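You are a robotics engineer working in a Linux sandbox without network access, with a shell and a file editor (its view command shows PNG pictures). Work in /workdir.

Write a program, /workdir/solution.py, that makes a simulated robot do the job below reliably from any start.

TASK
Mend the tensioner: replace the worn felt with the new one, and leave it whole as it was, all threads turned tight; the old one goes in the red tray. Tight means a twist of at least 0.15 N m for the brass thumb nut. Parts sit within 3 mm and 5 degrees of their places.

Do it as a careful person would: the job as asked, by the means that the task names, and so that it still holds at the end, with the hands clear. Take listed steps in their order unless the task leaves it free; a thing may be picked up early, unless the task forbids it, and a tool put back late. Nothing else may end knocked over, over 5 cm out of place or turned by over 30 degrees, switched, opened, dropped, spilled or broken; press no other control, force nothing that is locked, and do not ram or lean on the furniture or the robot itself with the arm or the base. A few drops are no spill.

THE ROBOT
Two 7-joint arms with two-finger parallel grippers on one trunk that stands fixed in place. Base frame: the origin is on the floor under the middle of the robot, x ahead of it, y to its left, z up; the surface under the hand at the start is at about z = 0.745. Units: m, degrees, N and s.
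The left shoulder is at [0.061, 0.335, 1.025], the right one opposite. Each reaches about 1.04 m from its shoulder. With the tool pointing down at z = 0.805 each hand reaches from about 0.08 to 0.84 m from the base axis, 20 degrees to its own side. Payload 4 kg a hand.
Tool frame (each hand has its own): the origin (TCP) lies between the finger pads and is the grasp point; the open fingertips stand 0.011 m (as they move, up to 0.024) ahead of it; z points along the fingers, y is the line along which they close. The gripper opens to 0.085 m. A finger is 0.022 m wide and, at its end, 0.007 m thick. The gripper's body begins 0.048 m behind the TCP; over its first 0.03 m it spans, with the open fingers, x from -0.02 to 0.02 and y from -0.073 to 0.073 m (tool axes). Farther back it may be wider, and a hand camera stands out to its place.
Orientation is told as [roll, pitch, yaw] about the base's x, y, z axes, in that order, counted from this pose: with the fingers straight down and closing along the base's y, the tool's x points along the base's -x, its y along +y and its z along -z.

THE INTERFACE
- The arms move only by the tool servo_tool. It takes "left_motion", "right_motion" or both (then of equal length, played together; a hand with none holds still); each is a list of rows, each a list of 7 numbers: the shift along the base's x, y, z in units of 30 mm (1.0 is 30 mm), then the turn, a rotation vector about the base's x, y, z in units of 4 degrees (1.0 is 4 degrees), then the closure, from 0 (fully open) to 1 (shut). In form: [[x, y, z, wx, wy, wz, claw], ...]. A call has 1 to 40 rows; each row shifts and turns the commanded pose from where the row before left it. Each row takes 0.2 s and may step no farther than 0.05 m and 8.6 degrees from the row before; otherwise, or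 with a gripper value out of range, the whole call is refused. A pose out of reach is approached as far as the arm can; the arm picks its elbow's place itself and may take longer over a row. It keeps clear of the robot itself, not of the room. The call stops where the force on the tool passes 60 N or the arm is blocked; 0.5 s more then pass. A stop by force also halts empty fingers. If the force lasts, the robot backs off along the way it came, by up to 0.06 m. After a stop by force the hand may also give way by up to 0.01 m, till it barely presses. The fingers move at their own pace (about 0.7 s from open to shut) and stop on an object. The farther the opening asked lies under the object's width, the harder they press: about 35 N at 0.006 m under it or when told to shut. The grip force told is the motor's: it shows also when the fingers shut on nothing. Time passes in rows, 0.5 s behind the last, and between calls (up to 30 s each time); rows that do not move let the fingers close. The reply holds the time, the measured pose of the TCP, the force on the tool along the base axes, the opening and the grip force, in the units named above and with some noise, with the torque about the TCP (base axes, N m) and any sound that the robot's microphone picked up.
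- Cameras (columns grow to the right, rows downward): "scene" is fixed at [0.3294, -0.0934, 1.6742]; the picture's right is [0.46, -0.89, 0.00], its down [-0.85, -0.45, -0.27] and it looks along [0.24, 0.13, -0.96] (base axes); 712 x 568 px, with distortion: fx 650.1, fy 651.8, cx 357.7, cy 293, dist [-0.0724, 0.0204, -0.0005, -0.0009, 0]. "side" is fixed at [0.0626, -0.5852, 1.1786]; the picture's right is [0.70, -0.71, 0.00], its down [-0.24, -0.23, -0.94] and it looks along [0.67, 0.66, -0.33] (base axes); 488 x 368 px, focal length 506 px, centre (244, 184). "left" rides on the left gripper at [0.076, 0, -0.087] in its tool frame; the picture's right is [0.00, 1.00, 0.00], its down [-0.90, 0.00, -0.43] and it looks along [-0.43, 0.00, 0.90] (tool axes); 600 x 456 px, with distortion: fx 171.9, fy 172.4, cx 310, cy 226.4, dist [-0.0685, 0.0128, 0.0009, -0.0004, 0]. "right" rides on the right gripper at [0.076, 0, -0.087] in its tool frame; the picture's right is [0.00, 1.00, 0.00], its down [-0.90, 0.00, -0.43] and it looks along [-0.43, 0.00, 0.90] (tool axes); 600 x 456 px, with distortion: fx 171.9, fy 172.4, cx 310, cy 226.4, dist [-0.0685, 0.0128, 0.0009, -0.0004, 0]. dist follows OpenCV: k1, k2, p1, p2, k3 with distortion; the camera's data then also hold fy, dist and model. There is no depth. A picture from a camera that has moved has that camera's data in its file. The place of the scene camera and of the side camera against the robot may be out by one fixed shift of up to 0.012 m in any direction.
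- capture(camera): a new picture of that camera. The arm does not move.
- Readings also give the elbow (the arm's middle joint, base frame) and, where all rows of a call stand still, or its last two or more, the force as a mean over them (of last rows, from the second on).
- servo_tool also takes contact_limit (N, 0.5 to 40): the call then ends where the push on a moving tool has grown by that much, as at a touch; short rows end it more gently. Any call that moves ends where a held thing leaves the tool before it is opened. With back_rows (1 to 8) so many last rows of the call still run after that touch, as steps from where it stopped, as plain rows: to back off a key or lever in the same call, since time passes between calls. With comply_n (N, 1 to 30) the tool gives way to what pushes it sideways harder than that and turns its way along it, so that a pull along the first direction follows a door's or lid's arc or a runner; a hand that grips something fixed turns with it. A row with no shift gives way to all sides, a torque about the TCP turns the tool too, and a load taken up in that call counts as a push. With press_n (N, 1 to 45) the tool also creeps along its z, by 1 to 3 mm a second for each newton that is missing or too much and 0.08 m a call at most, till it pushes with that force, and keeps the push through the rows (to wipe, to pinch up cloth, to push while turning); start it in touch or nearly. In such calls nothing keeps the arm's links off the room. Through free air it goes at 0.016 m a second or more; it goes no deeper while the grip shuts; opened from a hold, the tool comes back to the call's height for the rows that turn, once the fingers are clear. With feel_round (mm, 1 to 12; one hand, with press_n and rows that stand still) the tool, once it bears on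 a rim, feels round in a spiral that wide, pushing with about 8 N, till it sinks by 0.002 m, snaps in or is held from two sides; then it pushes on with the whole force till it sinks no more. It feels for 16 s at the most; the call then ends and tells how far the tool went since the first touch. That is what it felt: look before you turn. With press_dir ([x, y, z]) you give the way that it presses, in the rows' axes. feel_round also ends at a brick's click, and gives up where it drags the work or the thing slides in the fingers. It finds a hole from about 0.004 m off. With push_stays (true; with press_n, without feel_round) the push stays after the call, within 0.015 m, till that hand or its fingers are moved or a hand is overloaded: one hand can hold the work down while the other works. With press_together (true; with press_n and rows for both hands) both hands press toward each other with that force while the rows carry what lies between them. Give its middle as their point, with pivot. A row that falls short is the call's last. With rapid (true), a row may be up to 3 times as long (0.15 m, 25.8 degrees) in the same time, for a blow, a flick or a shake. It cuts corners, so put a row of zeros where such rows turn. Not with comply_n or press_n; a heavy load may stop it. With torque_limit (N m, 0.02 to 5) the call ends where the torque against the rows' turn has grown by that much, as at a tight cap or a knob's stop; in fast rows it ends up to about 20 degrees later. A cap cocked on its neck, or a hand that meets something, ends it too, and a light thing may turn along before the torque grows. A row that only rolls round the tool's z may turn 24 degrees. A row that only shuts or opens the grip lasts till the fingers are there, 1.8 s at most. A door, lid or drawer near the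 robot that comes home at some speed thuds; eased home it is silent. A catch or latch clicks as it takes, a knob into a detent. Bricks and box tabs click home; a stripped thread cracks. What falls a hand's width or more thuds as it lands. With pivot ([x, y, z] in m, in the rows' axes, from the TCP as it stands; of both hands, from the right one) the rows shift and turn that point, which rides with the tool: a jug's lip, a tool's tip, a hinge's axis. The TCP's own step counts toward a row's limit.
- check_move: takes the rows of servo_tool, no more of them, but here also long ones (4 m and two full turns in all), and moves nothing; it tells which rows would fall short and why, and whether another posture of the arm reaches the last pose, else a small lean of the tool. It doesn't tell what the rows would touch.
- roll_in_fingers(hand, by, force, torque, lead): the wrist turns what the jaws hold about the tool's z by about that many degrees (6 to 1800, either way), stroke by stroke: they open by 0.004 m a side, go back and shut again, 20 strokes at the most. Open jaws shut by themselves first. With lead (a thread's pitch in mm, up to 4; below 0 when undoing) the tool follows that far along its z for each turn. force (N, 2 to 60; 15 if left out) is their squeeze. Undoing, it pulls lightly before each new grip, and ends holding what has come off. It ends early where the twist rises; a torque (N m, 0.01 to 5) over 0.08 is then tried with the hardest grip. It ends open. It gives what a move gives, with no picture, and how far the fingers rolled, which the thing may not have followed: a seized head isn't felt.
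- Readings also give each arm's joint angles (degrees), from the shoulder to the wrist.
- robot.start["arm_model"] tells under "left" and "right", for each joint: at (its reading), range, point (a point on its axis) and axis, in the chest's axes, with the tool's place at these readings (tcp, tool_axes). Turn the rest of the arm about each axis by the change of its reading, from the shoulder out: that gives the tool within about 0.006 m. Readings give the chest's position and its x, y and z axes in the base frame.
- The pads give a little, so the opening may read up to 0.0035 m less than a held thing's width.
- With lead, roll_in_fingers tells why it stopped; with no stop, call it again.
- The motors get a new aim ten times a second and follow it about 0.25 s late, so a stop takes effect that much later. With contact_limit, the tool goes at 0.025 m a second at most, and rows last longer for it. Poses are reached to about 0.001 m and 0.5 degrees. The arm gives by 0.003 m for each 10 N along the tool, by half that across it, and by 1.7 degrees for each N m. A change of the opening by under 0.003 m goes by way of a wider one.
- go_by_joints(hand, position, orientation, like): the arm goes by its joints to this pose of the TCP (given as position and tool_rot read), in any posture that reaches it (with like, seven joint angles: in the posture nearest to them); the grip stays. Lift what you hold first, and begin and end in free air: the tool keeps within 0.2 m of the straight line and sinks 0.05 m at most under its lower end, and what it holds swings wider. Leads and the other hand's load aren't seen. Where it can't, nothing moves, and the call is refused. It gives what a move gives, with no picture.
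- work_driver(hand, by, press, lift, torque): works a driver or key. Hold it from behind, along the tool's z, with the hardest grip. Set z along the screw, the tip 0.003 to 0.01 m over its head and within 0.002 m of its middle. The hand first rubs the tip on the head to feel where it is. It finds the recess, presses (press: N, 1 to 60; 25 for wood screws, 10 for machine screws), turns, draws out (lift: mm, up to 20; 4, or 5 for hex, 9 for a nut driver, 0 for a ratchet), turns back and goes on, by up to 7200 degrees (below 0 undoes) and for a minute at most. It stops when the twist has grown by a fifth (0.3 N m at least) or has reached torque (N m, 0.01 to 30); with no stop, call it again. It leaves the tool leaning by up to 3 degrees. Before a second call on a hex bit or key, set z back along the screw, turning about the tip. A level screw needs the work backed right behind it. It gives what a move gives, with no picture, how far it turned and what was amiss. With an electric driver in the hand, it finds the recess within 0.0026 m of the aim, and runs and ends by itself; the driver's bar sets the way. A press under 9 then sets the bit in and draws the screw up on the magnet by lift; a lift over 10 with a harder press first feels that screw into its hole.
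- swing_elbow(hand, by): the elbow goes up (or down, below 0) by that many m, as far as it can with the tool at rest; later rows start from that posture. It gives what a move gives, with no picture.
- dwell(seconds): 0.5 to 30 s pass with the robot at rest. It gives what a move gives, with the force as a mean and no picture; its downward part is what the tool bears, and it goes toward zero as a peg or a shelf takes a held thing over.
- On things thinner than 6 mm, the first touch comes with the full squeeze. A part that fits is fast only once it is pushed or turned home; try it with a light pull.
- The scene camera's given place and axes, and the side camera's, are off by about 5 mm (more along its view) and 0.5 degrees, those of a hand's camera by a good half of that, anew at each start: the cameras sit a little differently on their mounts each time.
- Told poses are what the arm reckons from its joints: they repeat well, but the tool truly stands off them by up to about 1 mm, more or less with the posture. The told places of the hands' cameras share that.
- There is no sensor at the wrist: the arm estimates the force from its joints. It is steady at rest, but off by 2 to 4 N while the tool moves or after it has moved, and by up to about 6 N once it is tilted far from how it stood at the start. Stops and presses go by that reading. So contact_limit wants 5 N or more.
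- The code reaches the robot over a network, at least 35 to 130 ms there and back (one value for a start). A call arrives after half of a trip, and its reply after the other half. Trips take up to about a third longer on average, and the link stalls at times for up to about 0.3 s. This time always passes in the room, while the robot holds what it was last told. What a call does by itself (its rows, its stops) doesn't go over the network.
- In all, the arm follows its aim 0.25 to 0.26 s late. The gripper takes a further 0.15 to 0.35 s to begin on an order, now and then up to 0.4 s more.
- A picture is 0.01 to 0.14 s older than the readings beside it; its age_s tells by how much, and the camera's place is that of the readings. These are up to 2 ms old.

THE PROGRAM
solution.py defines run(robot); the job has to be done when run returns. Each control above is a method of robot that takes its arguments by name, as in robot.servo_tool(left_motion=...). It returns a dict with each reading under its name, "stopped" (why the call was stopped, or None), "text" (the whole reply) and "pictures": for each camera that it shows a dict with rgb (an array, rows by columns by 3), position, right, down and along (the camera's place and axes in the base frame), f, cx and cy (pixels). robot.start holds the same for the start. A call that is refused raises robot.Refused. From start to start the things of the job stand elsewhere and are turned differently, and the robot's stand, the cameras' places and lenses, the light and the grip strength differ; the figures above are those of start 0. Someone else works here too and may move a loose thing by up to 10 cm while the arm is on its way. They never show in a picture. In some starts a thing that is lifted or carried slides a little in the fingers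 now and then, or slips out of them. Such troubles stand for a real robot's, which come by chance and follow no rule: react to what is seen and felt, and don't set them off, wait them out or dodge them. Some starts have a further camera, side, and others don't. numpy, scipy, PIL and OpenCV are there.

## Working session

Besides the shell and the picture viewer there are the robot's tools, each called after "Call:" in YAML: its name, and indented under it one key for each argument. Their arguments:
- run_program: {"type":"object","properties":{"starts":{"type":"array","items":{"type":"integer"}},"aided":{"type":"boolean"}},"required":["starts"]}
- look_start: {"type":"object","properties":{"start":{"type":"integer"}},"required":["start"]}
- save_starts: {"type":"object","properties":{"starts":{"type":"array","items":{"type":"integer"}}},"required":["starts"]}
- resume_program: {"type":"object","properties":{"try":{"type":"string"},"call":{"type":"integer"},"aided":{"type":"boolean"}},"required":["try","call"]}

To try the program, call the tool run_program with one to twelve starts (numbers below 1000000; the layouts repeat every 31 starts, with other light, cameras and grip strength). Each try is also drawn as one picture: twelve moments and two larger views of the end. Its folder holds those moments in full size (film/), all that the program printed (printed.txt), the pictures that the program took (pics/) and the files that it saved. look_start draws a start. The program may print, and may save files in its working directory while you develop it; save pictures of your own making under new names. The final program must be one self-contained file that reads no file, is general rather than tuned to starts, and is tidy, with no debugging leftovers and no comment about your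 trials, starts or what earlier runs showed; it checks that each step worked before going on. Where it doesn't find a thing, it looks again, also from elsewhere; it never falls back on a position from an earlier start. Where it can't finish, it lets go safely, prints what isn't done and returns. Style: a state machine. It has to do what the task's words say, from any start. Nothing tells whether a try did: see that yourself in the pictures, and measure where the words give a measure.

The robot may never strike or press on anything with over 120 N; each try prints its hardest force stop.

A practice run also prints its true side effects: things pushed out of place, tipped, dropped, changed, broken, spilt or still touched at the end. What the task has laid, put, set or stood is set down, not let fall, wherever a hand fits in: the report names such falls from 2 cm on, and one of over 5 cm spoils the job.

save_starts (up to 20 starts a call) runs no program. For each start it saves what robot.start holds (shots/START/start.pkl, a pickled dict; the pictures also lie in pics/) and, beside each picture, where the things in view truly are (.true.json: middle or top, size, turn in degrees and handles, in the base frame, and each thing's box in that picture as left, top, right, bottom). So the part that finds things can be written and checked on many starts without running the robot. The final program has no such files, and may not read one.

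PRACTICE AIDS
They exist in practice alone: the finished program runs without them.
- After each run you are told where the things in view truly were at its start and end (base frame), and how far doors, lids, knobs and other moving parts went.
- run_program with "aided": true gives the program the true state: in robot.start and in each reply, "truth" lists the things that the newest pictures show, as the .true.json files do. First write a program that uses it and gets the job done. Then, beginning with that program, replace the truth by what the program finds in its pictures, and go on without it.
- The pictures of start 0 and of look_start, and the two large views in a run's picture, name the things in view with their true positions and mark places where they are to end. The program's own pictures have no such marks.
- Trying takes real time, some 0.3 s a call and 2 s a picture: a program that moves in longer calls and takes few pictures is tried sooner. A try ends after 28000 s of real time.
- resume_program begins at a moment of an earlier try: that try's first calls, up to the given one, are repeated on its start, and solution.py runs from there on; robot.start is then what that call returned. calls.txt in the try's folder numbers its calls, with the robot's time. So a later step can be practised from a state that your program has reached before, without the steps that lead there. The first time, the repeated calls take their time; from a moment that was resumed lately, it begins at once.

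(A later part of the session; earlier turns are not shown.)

Call:
run_program:
  starts: [0,1,6,14]
  aided: true

```text
start 0: the program ran to its end; ended at 732 s after 474 calls; force stops 0; side effects: none; picture: runs/014_start0/film.png
truly, at the start (base frame, m): new felt middle [0.614, 0.238, 0.766], turned -72.0 degrees; sprung pressure disc middle [0.67, 0.01, 0.772], turned -90.0 degrees; brass thumb nut middle [0.67, 0.01, 0.786], turned -90.0 degrees; worn felt middle [0.67, 0.01, 0.762], turned -90.0 degrees; scrap dish top [0.62, -0.22, 0.749], turned -90.0 degrees; coil turns tester middle [0.615, -0.442, 0.802], turned 0.0 degrees; felt holder middle [0.614, 0.238, 0.759], turned -72.0 degrees; tester power slider middle [0.565, -0.52, 0.783], slid to 0.0 (shut 0.0, open 0.018); red tray middle [0.62, -0.22, 0.755], turned -90.0 degrees; blue test button middle [0.639, -0.52, 0.776], slid to -0.0 (shut 0.0, open 0.003); tensioner leaflet middle [0.841, 0.012, 0.878], turned -87.0 degrees
truly, at the end (base frame, m): new felt middle [0.614, 0.238, 0.766], turned -72.0 degrees; sprung pressure disc middle [0.58, 0.087, 0.753], turned -88.0 degrees; brass thumb nut middle [0.579, 0.013, 0.751], turned 18.0 degrees; worn felt middle [0.622, -0.22, 0.752], turned -114.0 degrees; scrap dish top [0.62, -0.22, 0.749], turned -90.0 degrees; red tray middle [0.62, -0.22, 0.755], turned -90.0 degrees; coil turns tester middle [0.615, -0.442, 0.802], turned 0.0 degrees; tester power slider middle [0.565, -0.52, 0.783], slid to 0.0 (shut 0.0, open 0.018); blue test button middle [0.639, -0.52, 0.776], slid to -0.0 (shut 0.0, open 0.003); tensioner leaflet middle [0.841, 0.012, 0.878], turned -87.0 degrees
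truly, parts that move: tester power slider slides from 0 (shut) to 18 (open) mm: 0 at the start, 0 to 0 on the way, 0 at the end; blue test button slides from 0 (shut) to 3 (open) mm: -0 at the start, -0 to -0 on the way, -0 at the end
the red tray has gone; trying again
the red tray has gone; trying again
the red tray has gone; trying again
the red tray has gone; trying again
the red tray has gone; trying again
the red tray has gone; trying again
the red tray has gone; trying again
the red tray has gone; trying again
the red tray has gone; trying again
the red tray has gone; trying again
the red tray has gone; trying again
the red tray has gone; trying again
the red tray has gone; trying again
the red tray has gone; trying again
the red tray has gone; trying again
the red tray has gone; trying again
the red tray has gone; trying again
the red tray has gone; trying again
the red tray has gone; trying again
the red tray has gone; trying again
Stopped: the red tray has gone. Not done: put the worn felt in the tray; fit the new felt; fit the pressure disc; put the thumb nut on; turn the thumb nut tight.
left 5 setbacks 21

start 1: the program ran to its end; ended at 492 s after 233 calls; force stops 0; side effects: none; picture: runs/014_start1/film.png
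truly, at the start (base frame, m): new felt middle [0.702, 0.292, 0.766], turned -104.0 degrees; sprung pressure disc middle [0.72, 0.06, 0.772], turned -90.0 degrees; brass thumb nut middle [0.72, 0.06, 0.786], turned -90.0 degrees; worn felt middle [0.72, 0.06, 0.762], turned -90.0 degrees; scrap dish top [0.67, -0.17, 0.749], turned -90.0 degrees; red tray middle [0.67, -0.17, 0.755], turned -90.0 degrees; coil turns tester middle [0.665, -0.393, 0.802], turned 0.0 degrees; tester power slider middle [0.615, -0.47, 0.783], slid to 0.0 (shut 0.0, open 0.018); felt holder middle [0.702, 0.292, 0.759], turned -104.0 degrees
truly, at the end (base frame, m): new felt middle [0.72, 0.06, 0.762], turned -123.0 degrees; sprung pressure disc middle [0.72, 0.059, 0.772], turned -91.0 degrees; brass thumb nut middle [0.72, 0.06, 0.786], turned 0.0 degrees; worn felt middle [0.67, -0.165, 0.752], turned -108.0 degrees; scrap dish top [0.67, -0.171, 0.749], turned -90.0 degrees; red tray middle [0.67, -0.171, 0.755], turned -90.0 degrees; tensioner leaflet middle [0.905, 0.133, 0.878], turned -102.0 degrees; felt holder middle [0.702, 0.292, 0.759], turned -104.0 degrees; tester power slider middle [0.615, -0.47, 0.783], slid to 0.0 (shut 0.0, open 0.018); coil turns tester middle [0.665, -0.393, 0.802], turned 0.0 degrees
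truly, parts that move: tester power slider slides from 0 (shut) to 18 (open) mm: 0 at the start, 0 to 0 on the way, 0 at the end
left 0 setbacks 0

start 6: the program ran to its end; ended at 432 s after 222 calls; force stops 0; side effects: none; picture: runs/014_start6/film.png
truly, at the start (base frame, m): new felt middle [0.784, -0.015, 0.766], turned -103.0 degrees; sprung pressure disc middle [0.693, -0.254, 0.772], turned -135.0 degrees; brass thumb nut middle [0.693, -0.254, 0.786], turned -135.0 degrees; worn felt middle [0.693, -0.254, 0.762], turned -135.0 degrees; scrap dish top [0.706, -0.106, 0.749], turned 120.0 degrees; coil turns tester middle [0.334, -0.536, 0.802], turned -45.0 degrees; tester power slider middle [0.244, -0.555, 0.783], slid to 0.0 (shut 0.0, open 0.018); red tray middle [0.706, -0.106, 0.755], turned 120.0 degrees; felt holder middle [0.784, -0.015, 0.759], turned -103.0 degrees; tensioner leaflet middle [0.872, -0.323, 0.878], turned -134.0 degrees
truly, at the end (base frame, m): new felt middle [0.692, -0.255, 0.762], turned -120.0 degrees; sprung pressure disc middle [0.693, -0.254, 0.772], turned -135.0 degrees; brass thumb nut middle [0.693, -0.254, 0.786], turned -156.0 degrees; worn felt middle [0.705, -0.106, 0.752], turned -122.0 degrees; scrap dish top [0.706, -0.106, 0.749], turned 120.0 degrees; red tray middle [0.706, -0.106, 0.755], turned 120.0 degrees; tensioner leaflet middle [0.872, -0.323, 0.878], turned -134.0 degrees; felt holder middle [0.784, -0.015, 0.759], turned -103.0 degrees
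truly, parts that move: tester power slider slides from 0 (shut) to 18 (open) mm: 0 at the start, 0 to 0 on the way, 0 at the end
left 0 setbacks 0

start 14: the program ran to its end; ended at 473 s after 224 calls; force stops 0; side effects: none; picture: runs/014_start14/film.png
truly, at the start (base frame, m): new felt middle [0.605, 0.216, 0.766], turned -81.0 degrees; sprung pressure disc middle [0.72, 0.06, 0.772], turned -90.0 degrees; brass thumb nut middle [0.72, 0.06, 0.786], turned -90.0 degrees; worn felt middle [0.72, 0.06, 0.762], turned -90.0 degrees; scrap dish top [0.622, 0.045, 0.749], turned -128.0 degrees; felt holder middle [0.605, 0.216, 0.759], turned -81.0 degrees; red tray middle [0.622, 0.045, 0.755], turned -128.0 degrees; coil turns tester middle [0.665, -0.393, 0.802], turned 0.0 degrees
truly, at the end (base frame, m): new felt middle [0.72, 0.061, 0.762], turned -93.0 degrees; sprung pressure disc middle [0.72, 0.06, 0.772], turned -91.0 degrees; brass thumb nut middle [0.72, 0.06, 0.786], turned 1.0 degrees; worn felt middle [0.62, 0.047, 0.752], turned -96.0 degrees; scrap dish top [0.622, 0.045, 0.749], turned -128.0 degrees; red tray middle [0.622, 0.045, 0.755], turned -128.0 degrees; felt holder middle [0.605, 0.216, 0.759], turned -81.0 degrees; tensioner leaflet middle [0.883, 0.089, 0.878], turned -85.0 degrees; tester power slider middle [0.615, -0.47, 0.783], slid to 0.0 (shut 0.0, open 0.018); coil turns tester middle [0.665, -0.393, 0.802], turned 0.0 degrees
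truly, parts that move: tester power slider slides from 0 (shut) to 18 (open) mm: 0 at the start, 0 to 0 on the way, 0 at the end
left 0 setbacks 0
```

```bash
cd /workdir && grep -n "" runs/014_start0/log.txt | sed -n '84,175p' | cut -c1-230; ls runs/014_start0/pics | head -30
```

```text
84:  -> nut_lifts 0.0 point [0.6699, 0.01, 0.7862]
85:73 168.9 servo 7  p [0.67, 0.01, 0.8114] r [0.0, -0.1, -173.1] F [0.3, 0.5, -0.2] g 0.0392 0.1 el 0.23 q7 -50.3 
86:74 170.8 servo 2  p [0.6697, 0.01, 0.8113] r [-0.1, -0.1, -173.0] F [0.1, -0.3, -0.8] g 0.0288 33.6 el 0.23 q7 -50.4 
87:75 173.1 servo 5  p [0.67, 0.0098, 0.8116] r [0.1, -0.1, -52.9] F [3.8, 1.3, -1.0] g 0.0288 34.6 el 0.11 q7 -144.6  nut [0.67, 0.01, 0.792] t0 y-98
88:76 174.1 servo 2  p [0.67, 0.0098, 0.8116] r [0.1, -0.1, -52.9] F [5.7, -0.2, -6.7] g 0.0288 34.5 el 0.11 q7 -144.6 
89:77 174.8 servo 1  p [0.67, 0.0098, 0.8116] r [0.1, -0.2, -52.9] F [3.8, 0.8, -1.3] g 0.0288 34.6 el 0.11 q7 -144.6 
90:  -> nut_lifts 0.0 point [0.6701, 0.0098, 0.7863]
91:78 177.7 servo 7  p [0.6699, 0.0097, 0.8117] r [-0.1, 0.0, -173.2] F [1.7, 0.2, -0.6] g 0.0392 0.0 el 0.23 q7 -50.3 
92:79 179.7 servo 2  p [0.6698, 0.01, 0.8117] r [-0.2, 0.0, -173.2] F [0.8, -0.4, -1.0] g 0.0288 34.2 el 0.23 q7 -50.3 
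93:80 182.1 servo 5  p [0.6698, 0.0099, 0.8119] r [0.1, -0.1, -53.1] F [1.7, 0.5, -0.4] g 0.0288 33.9 el 0.11 q7 -144.7  nut [0.67, 0.01, 0.793] t0 y22
94:81 183.1 servo 2  p [0.6695, 0.0101, 0.8162] r [0.0, 0.0, -53.2] F [0.0, 1.2, -1.8] g 0.0288 34.5 el 0.11 q7 -144.8  nut [0.669, 0.01, 0.797] t0 y22
95:82 183.9 servo 1  p [0.6695, 0.01, 0.8123] r [0.0, 0.0, -53.2] F [0.8, 0.7, -2.6] g 0.0288 34.8 el 0.11 q7 -144.7  nut [0.67, 0.01, 0.793] t0 y22
96:  -> nut_lifts 1.0 point [0.6695, 0.01, 0.787]
97:PRINT done: undo the thumb nut
98:== park thumb nut
99:83 CAP left
100:  -> free_spot [0.58, 0.012, 0.7453] point [0.6698, 0.01, 0.7863]
101:84 185.2 servo 3  p [0.6697, 0.01, 0.8246] r [0.1, -0.1, -53.2] F [0.9, 0.2, -1.5] g 0.0288 34.2 el 0.11 q7 -145.0  nut [0.67, 0.01, 0.805] t0 y22
102:85 186.9 servo 6  p [0.5794, 0.0114, 0.8077] r [-0.1, 0.1, -56.8] F [1.1, 0.1, -1.3] g 0.0288 34.2 el 0.09 q7 -139.0  nut [0.579, 0.012, 0.788] t0 y18
103:86 188.7 servo 6 {'contact_limit': 6} p [0.5791, 0.0119, 0.7877] r [-0.1, 0.1, -56.8] F [0.7, -0.6, -1.1] g 0.0288 33.8 el 0.09 q7 -138.5  nut [0.579, 0.012, 0.768] t0 y18
104:87 191.1 servo 9 {'contact_limit': 6} p [0.5792, 0.0123, 0.7709] r [-0.1, 0.1, -56.8] F [1.4, 0.3, -0.6] g 0.0288 33.6 el 0.09 q7 -138.1 ["stopped in row 9 (left hand): the force on the tool changed by as much as was asked; th
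105:88 192.3 servo 3 {'contact_limit': 6} p [0.5791, 0.0124, 0.7709] r [-0.1, 0.1, -56.8] F [0.9, 0.7, 0.0] g 0.0288 34.1 el 0.09 q7 -138.1 ["stopped in row 3 (left hand): the force on the tool changed by as much as was asked; the
106:89 193.5 servo 1  p [0.5791, 0.0124, 0.7709] r [-0.1, 0.1, -56.8] F [0.2, 0.2, -0.1] g 0.0425 0.0 el 0.09 q7 -138.1  nut [0.579, 0.013, 0.751] t0 y18
107:90 195.1 servo 5  p [0.5789, 0.0124, 0.8337] r [-0.1, 0.1, -56.8] F [1.1, 1.1, -0.1] g 0.0425 0.1 el 0.1 q7 -139.5 
108:PRINT done: take the thumb nut off
109:== grip pressure disc
110:91 196.6 servo 5  p [0.6703, 0.0103, 0.8369] r [-0.1, 0.2, -53.2] F [1.8, -0.2, 0.1] g 0.0331 0.1 el 0.12 q7 -145.4 
111:92 199.2 servo 10 {'contact_limit': 6} p [0.6703, 0.0097, 0.7942] r [-0.1, 0.1, -53.2] F [1.2, -0.5, -1.1] g 0.0331 0.0 el 0.11 q7 -144.6 
112:93 201.0 servo 1  p [0.6702, 0.0099, 0.7946] r [-0.1, 0.2, -53.2] F [1.4, 0.0, -0.8] g 0.02 34.9 el 0.11 q7 -144.6  disc [0.67, 0.01, 0.773] t0
113:== park pressure disc
114:94 CAP left
115:  -> free_spot [0.58, 0.087, 0.7453] point [0.6698, 0.01, 0.7653]
116:95 202.9 servo 6  p [0.67, 0.0094, 0.8273] r [-0.1, 0.1, -53.2] F [2.0, -0.2, -1.4] g 0.02 35.0 el 0.11 q7 -145.3  disc [0.67, 0.01, 0.806] t0
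117:96 204.8 servo 7  p [0.5795, 0.0875, 0.8102] r [-0.1, 0.1, -50.7] F [0.9, 0.4, -2.7] g 0.02 35.1 el 0.13 q7 -136.3  disc [0.579, 0.088, 0.789] t0
118:97 206.4 servo 5 {'contact_limit': 6} p [0.5803, 0.0876, 0.7912] r [-0.1, 0.1, -50.7] F [1.7, 0.1, -0.4] g 0.02 35.1 el 0.12 q7 -135.8  disc [0.58, 0.088, 0.77] t0
119:98 208.9 servo 9 {'contact_limit': 6} p [0.5805, 0.0868, 0.7738] r [-0.1, 0.1, -50.7] F [0.3, -0.5, -0.3] g 0.02 34.6 el 0.12 q7 -135.4 ["stopped in row 9 (left hand): the force on the tool changed by as much as was asked; the
120:99 210.1 servo 3 {'contact_limit': 6} p [0.5807, 0.0867, 0.7738] r [-0.1, 0.0, -50.7] F [-0.6, -0.4, -0.6] g 0.02 34.5 el 0.12 q7 -135.3 ["stopped in row 3 (left hand): the force on the tool changed by as much as was asked; th
121:100 211.2 servo 1  p [0.5807, 0.0867, 0.7738] r [-0.1, 0.1, -50.7] F [-0.3, -0.2, -0.5] g 0.032 0.1 el 0.12 q7 -135.4 
122:101 212.8 servo 5  p [0.5805, 0.0869, 0.8366] r [-0.1, 0.1, -50.7] F [1.3, 0.1, -0.2] g 0.032 0.1 el 0.13 q7 -137.1 
123:PRINT done: take the pressure disc off
124:== grip worn felt
125:102 214.4 servo 5  p [0.6698, 0.0099, 0.832] r [-0.1, 0.0, -52.9] F [0.0, 0.5, -0.5] g 0.0472 0.0 el 0.11 q7 -145.5 
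126:103 217.2 servo 11 {'contact_limit': 6} p [0.6701, 0.01, 0.783] r [-0.1, 0.0, -52.9] F [0.9, 1.0, 0.9] g 0.0472 0.1 el 0.11 q7 -144.6 
127:104 219.1 servo 1  p [0.6701, 0.01, 0.7834] r [-0.1, -0.1, -52.9] F [1.0, 0.7, 1.0] g 0.0337 34.6 el 0.11 q7 -144.6 
128:== discard worn felt
129:105 220.8 servo 6  p [0.6698, 0.0102, 0.8226] r [-0.1, -0.1, -52.9] F [0.3, 0.7, -1.3] g 0.0337 34.4 el 0.11 q7 -145.3  worn [0.67, 0.011, 0.801] t0
130:106 224.0 servo 13  p [0.6174, -0.2134, 0.8085] r [0.1, -15.1, -70.0] F [0.2, 2.3, -1.5] g 0.0337 34.1 el 0.05 q7 -143.1  worn [0.619, -0.218, 0.788] t15
131:107 CAP left
132:108 CAP scene
133:PRINT the red tray has gone; trying again
134:== regrasp worn felt
135:109 CAP left
136:  -> free_spot [0.544, -0.057, 0.7453] point [0.6193, -0.2192, 0.7851]
137:110 226.9 servo 10  p [0.5435, -0.0565, 0.8065] r [-0.1, 0.1, -64.0] F [1.0, 0.2, -0.6] g 0.0337 34.4 el 0.07 q7 -140.5  worn [0.544, -0.056, 0.785] t0
138:111 228.7 servo 6 {'contact_limit': 6} p [0.5449, -0.0567, 0.7855] r [-0.1, 0.1, -64.1] F [-0.7, -0.2, 0.0] g 0.0337 34.2 el 0.06 q7 -140.1  worn [0.545, -0.056, 0.764] t0
139:112 231.0 servo 9 {'contact_limit': 6} p [0.5449, -0.0574, 0.7695] r [-0.1, 0.0, -64.1] F [0.1, 0.0, 0.2] g 0.0337 34.8 el 0.06 q7 -139.8 ["stopped in row 9 (left hand): the force on the tool changed by as much as was asked; t
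140:113 232.3 servo 4 {'contact_limit': 6} p [0.5449, -0.0574, 0.7695] r [-0.1, 0.0, -64.1] F [0.6, 0.5, -1.0] g 0.0337 34.5 el 0.06 q7 -139.8 ["stopped in row 3 (left hand): the force on the tool changed by as much as was asked; 
141:114 233.5 servo 1  p [0.5449, -0.0574, 0.7695] r [-0.1, 0.1, -64.1] F [0.6, 0.6, -0.4] g 0.0455 0.1 el 0.06 q7 -139.8 
142:115 235.0 servo 5  p [0.5454, -0.0573, 0.8321] r [-0.1, 0.0, -64.1] F [0.6, 0.4, -1.4] g 0.0455 0.0 el 0.07 q7 -141.0 
143:== seek_tray worn felt
144:116 CAP scene
145:== find worn felt
146:117 236.7 servo 2  p [0.5442, -0.0569, 0.8316] r [-0.1, 0.0, -64.1] F [0.9, 0.0, -1.5] g 0.0464 0.1 el 0.07 q7 -141.0 
147:118 CAP left
148:  -> sightings [[0.544, -0.056, 0.7453]] point [0.5442, -0.0569, 0.807]
149:== grip worn felt
150:119 238.0 servo 2  p [0.5442, -0.0569, 0.8315] r [-0.1, 0.0, -64.1] F [1.1, -0.7, -1.1] g 0.0464 0.2 el 0.07 q7 -141.0 
151:120 241.3 servo 14 {'contact_limit': 6} p [0.5441, -0.0567, 0.7691] r [-0.1, 0.1, -64.1] F [0.5, 0.6, 0.2] g 0.0464 0.1 el 0.06 q7 -139.7 
152:121 243.3 servo 1  p [0.5442, -0.0567, 0.7691] r [-0.1, 0.0, -64.1] F [0.6, -0.2, 0.5] g 0.0337 34.5 el 0.06 q7 -139.7  worn [0.544, -0.057, 0.748] t0
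153:122 CAP left
154:  -> held_centre [0.5447, -0.0583, 0.7453] point [0.5442, -0.0567, 0.7445]
155:== discard worn felt
156:123 245.2 servo 6  p [0.5441, -0.0566, 0.8048] r [-0.1, 0.0, -64.1] F [0.3, -0.8, -1.9] g 0.0337 34.2 el 0.07 q7 -140.4  worn [0.544, -0.057, 0.784] t0
157:124 247.9 servo 11  p [0.6192, -0.2124, 0.8084] r [0.1, -17.9, -69.8] F [1.1, 1.4, -0.9] g 0.0337 34.3 el 0.05 q7 -140.1  worn [0.622, -0.219, 0.789] t18
158:125 CAP left
159:126 CAP scene
160:PRINT the red tray has gone; trying again
161:== regrasp worn felt
162:127 CAP left
163:  -> free_spot [0.667, 0.153, 0.7453] point [0.6221, -0.2208, 0.7862]
164:128 252.9 servo 20  p [0.6654, 0.1546, 0.8057] r [-0.1, 0.1, -41.7] F [0.6, 0.1, -0.6] g 0.0337 33.9 el 0.17 q7 -139.4  worn [0.666, 0.154, 0.785] t0
165:129 254.7 servo 6 {'contact_limit': 6} p [0.6658, 0.1537, 0.7846] r [-0.1, 0.1, -41.7] F [0.5, 0.2, -0.3] g 0.0337 34.1 el 0.16 q7 -139.0  worn [0.666, 0.154, 0.764] t0
166:130 257.1 servo 9 {'contact_limit': 6} p [0.6665, 0.1539, 0.7689] r [-0.1, 0.1, -41.7] F [0.0, 0.5, -1.3] g 0.0337 34.2 el 0.16 q7 -138.7 ["stopped in row 9 (left hand): the force on the tool changed by as much as was asked; t
167:131 258.4 servo 3 {'contact_limit': 6} p [0.6664, 0.154, 0.7689] r [-0.1, 0.1, -41.7] F [0.7, 0.7, -1.0] g 0.0337 33.9 el 0.16 q7 -138.7 ["stopped in row 3 (left hand): the force on the tool changed by as much as was asked; th
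168:132 259.5 servo 1  p [0.6664, 0.1539, 0.7688] r [-0.1, 0.1, -41.7] F [0.8, 0.6, -1.7] g 0.0452 0.0 el 0.16 q7 -138.7 
169:133 261.1 servo 5  p [0.6668, 0.1538, 0.8308] r [-0.1, 0.1, -41.7] F [2.0, 1.1, -0.9] g 0.0452 0.1 el 0.17 q7 -140.0 
170:== seek_tray worn felt
171:134 CAP scene
172:== find worn felt
173:135 263.0 servo 2  p [0.6672, 0.1532, 0.832] r [-0.1, 0.1, -41.7] F [1.4, -0.2, 0.0] g 0.0464 0.1 el 0.17 q7 -140.1 
174:136 CAP left
175:  -> sightings [[0.666, 0.154, 0.7453]] point [0.6671, 0.1532, 0.8074]
000_left.json
000_left.png
000_right.json
000_right.png
000_scene.json
000_scene.png
000_side.json
000_side.png
005_left.json
005_left.png
008_left.json
008_left.png
011_left.json
011_left.png
013_left.json
013_left.png
107_left.json
107_left.png
119_left.json
119_left.png
134_left.json
134_left.png
135_scene.json
135_scene.png
136_left.json
136_left.png
143_scene.json
143_scene.png
145_left.json
145_left.png
```

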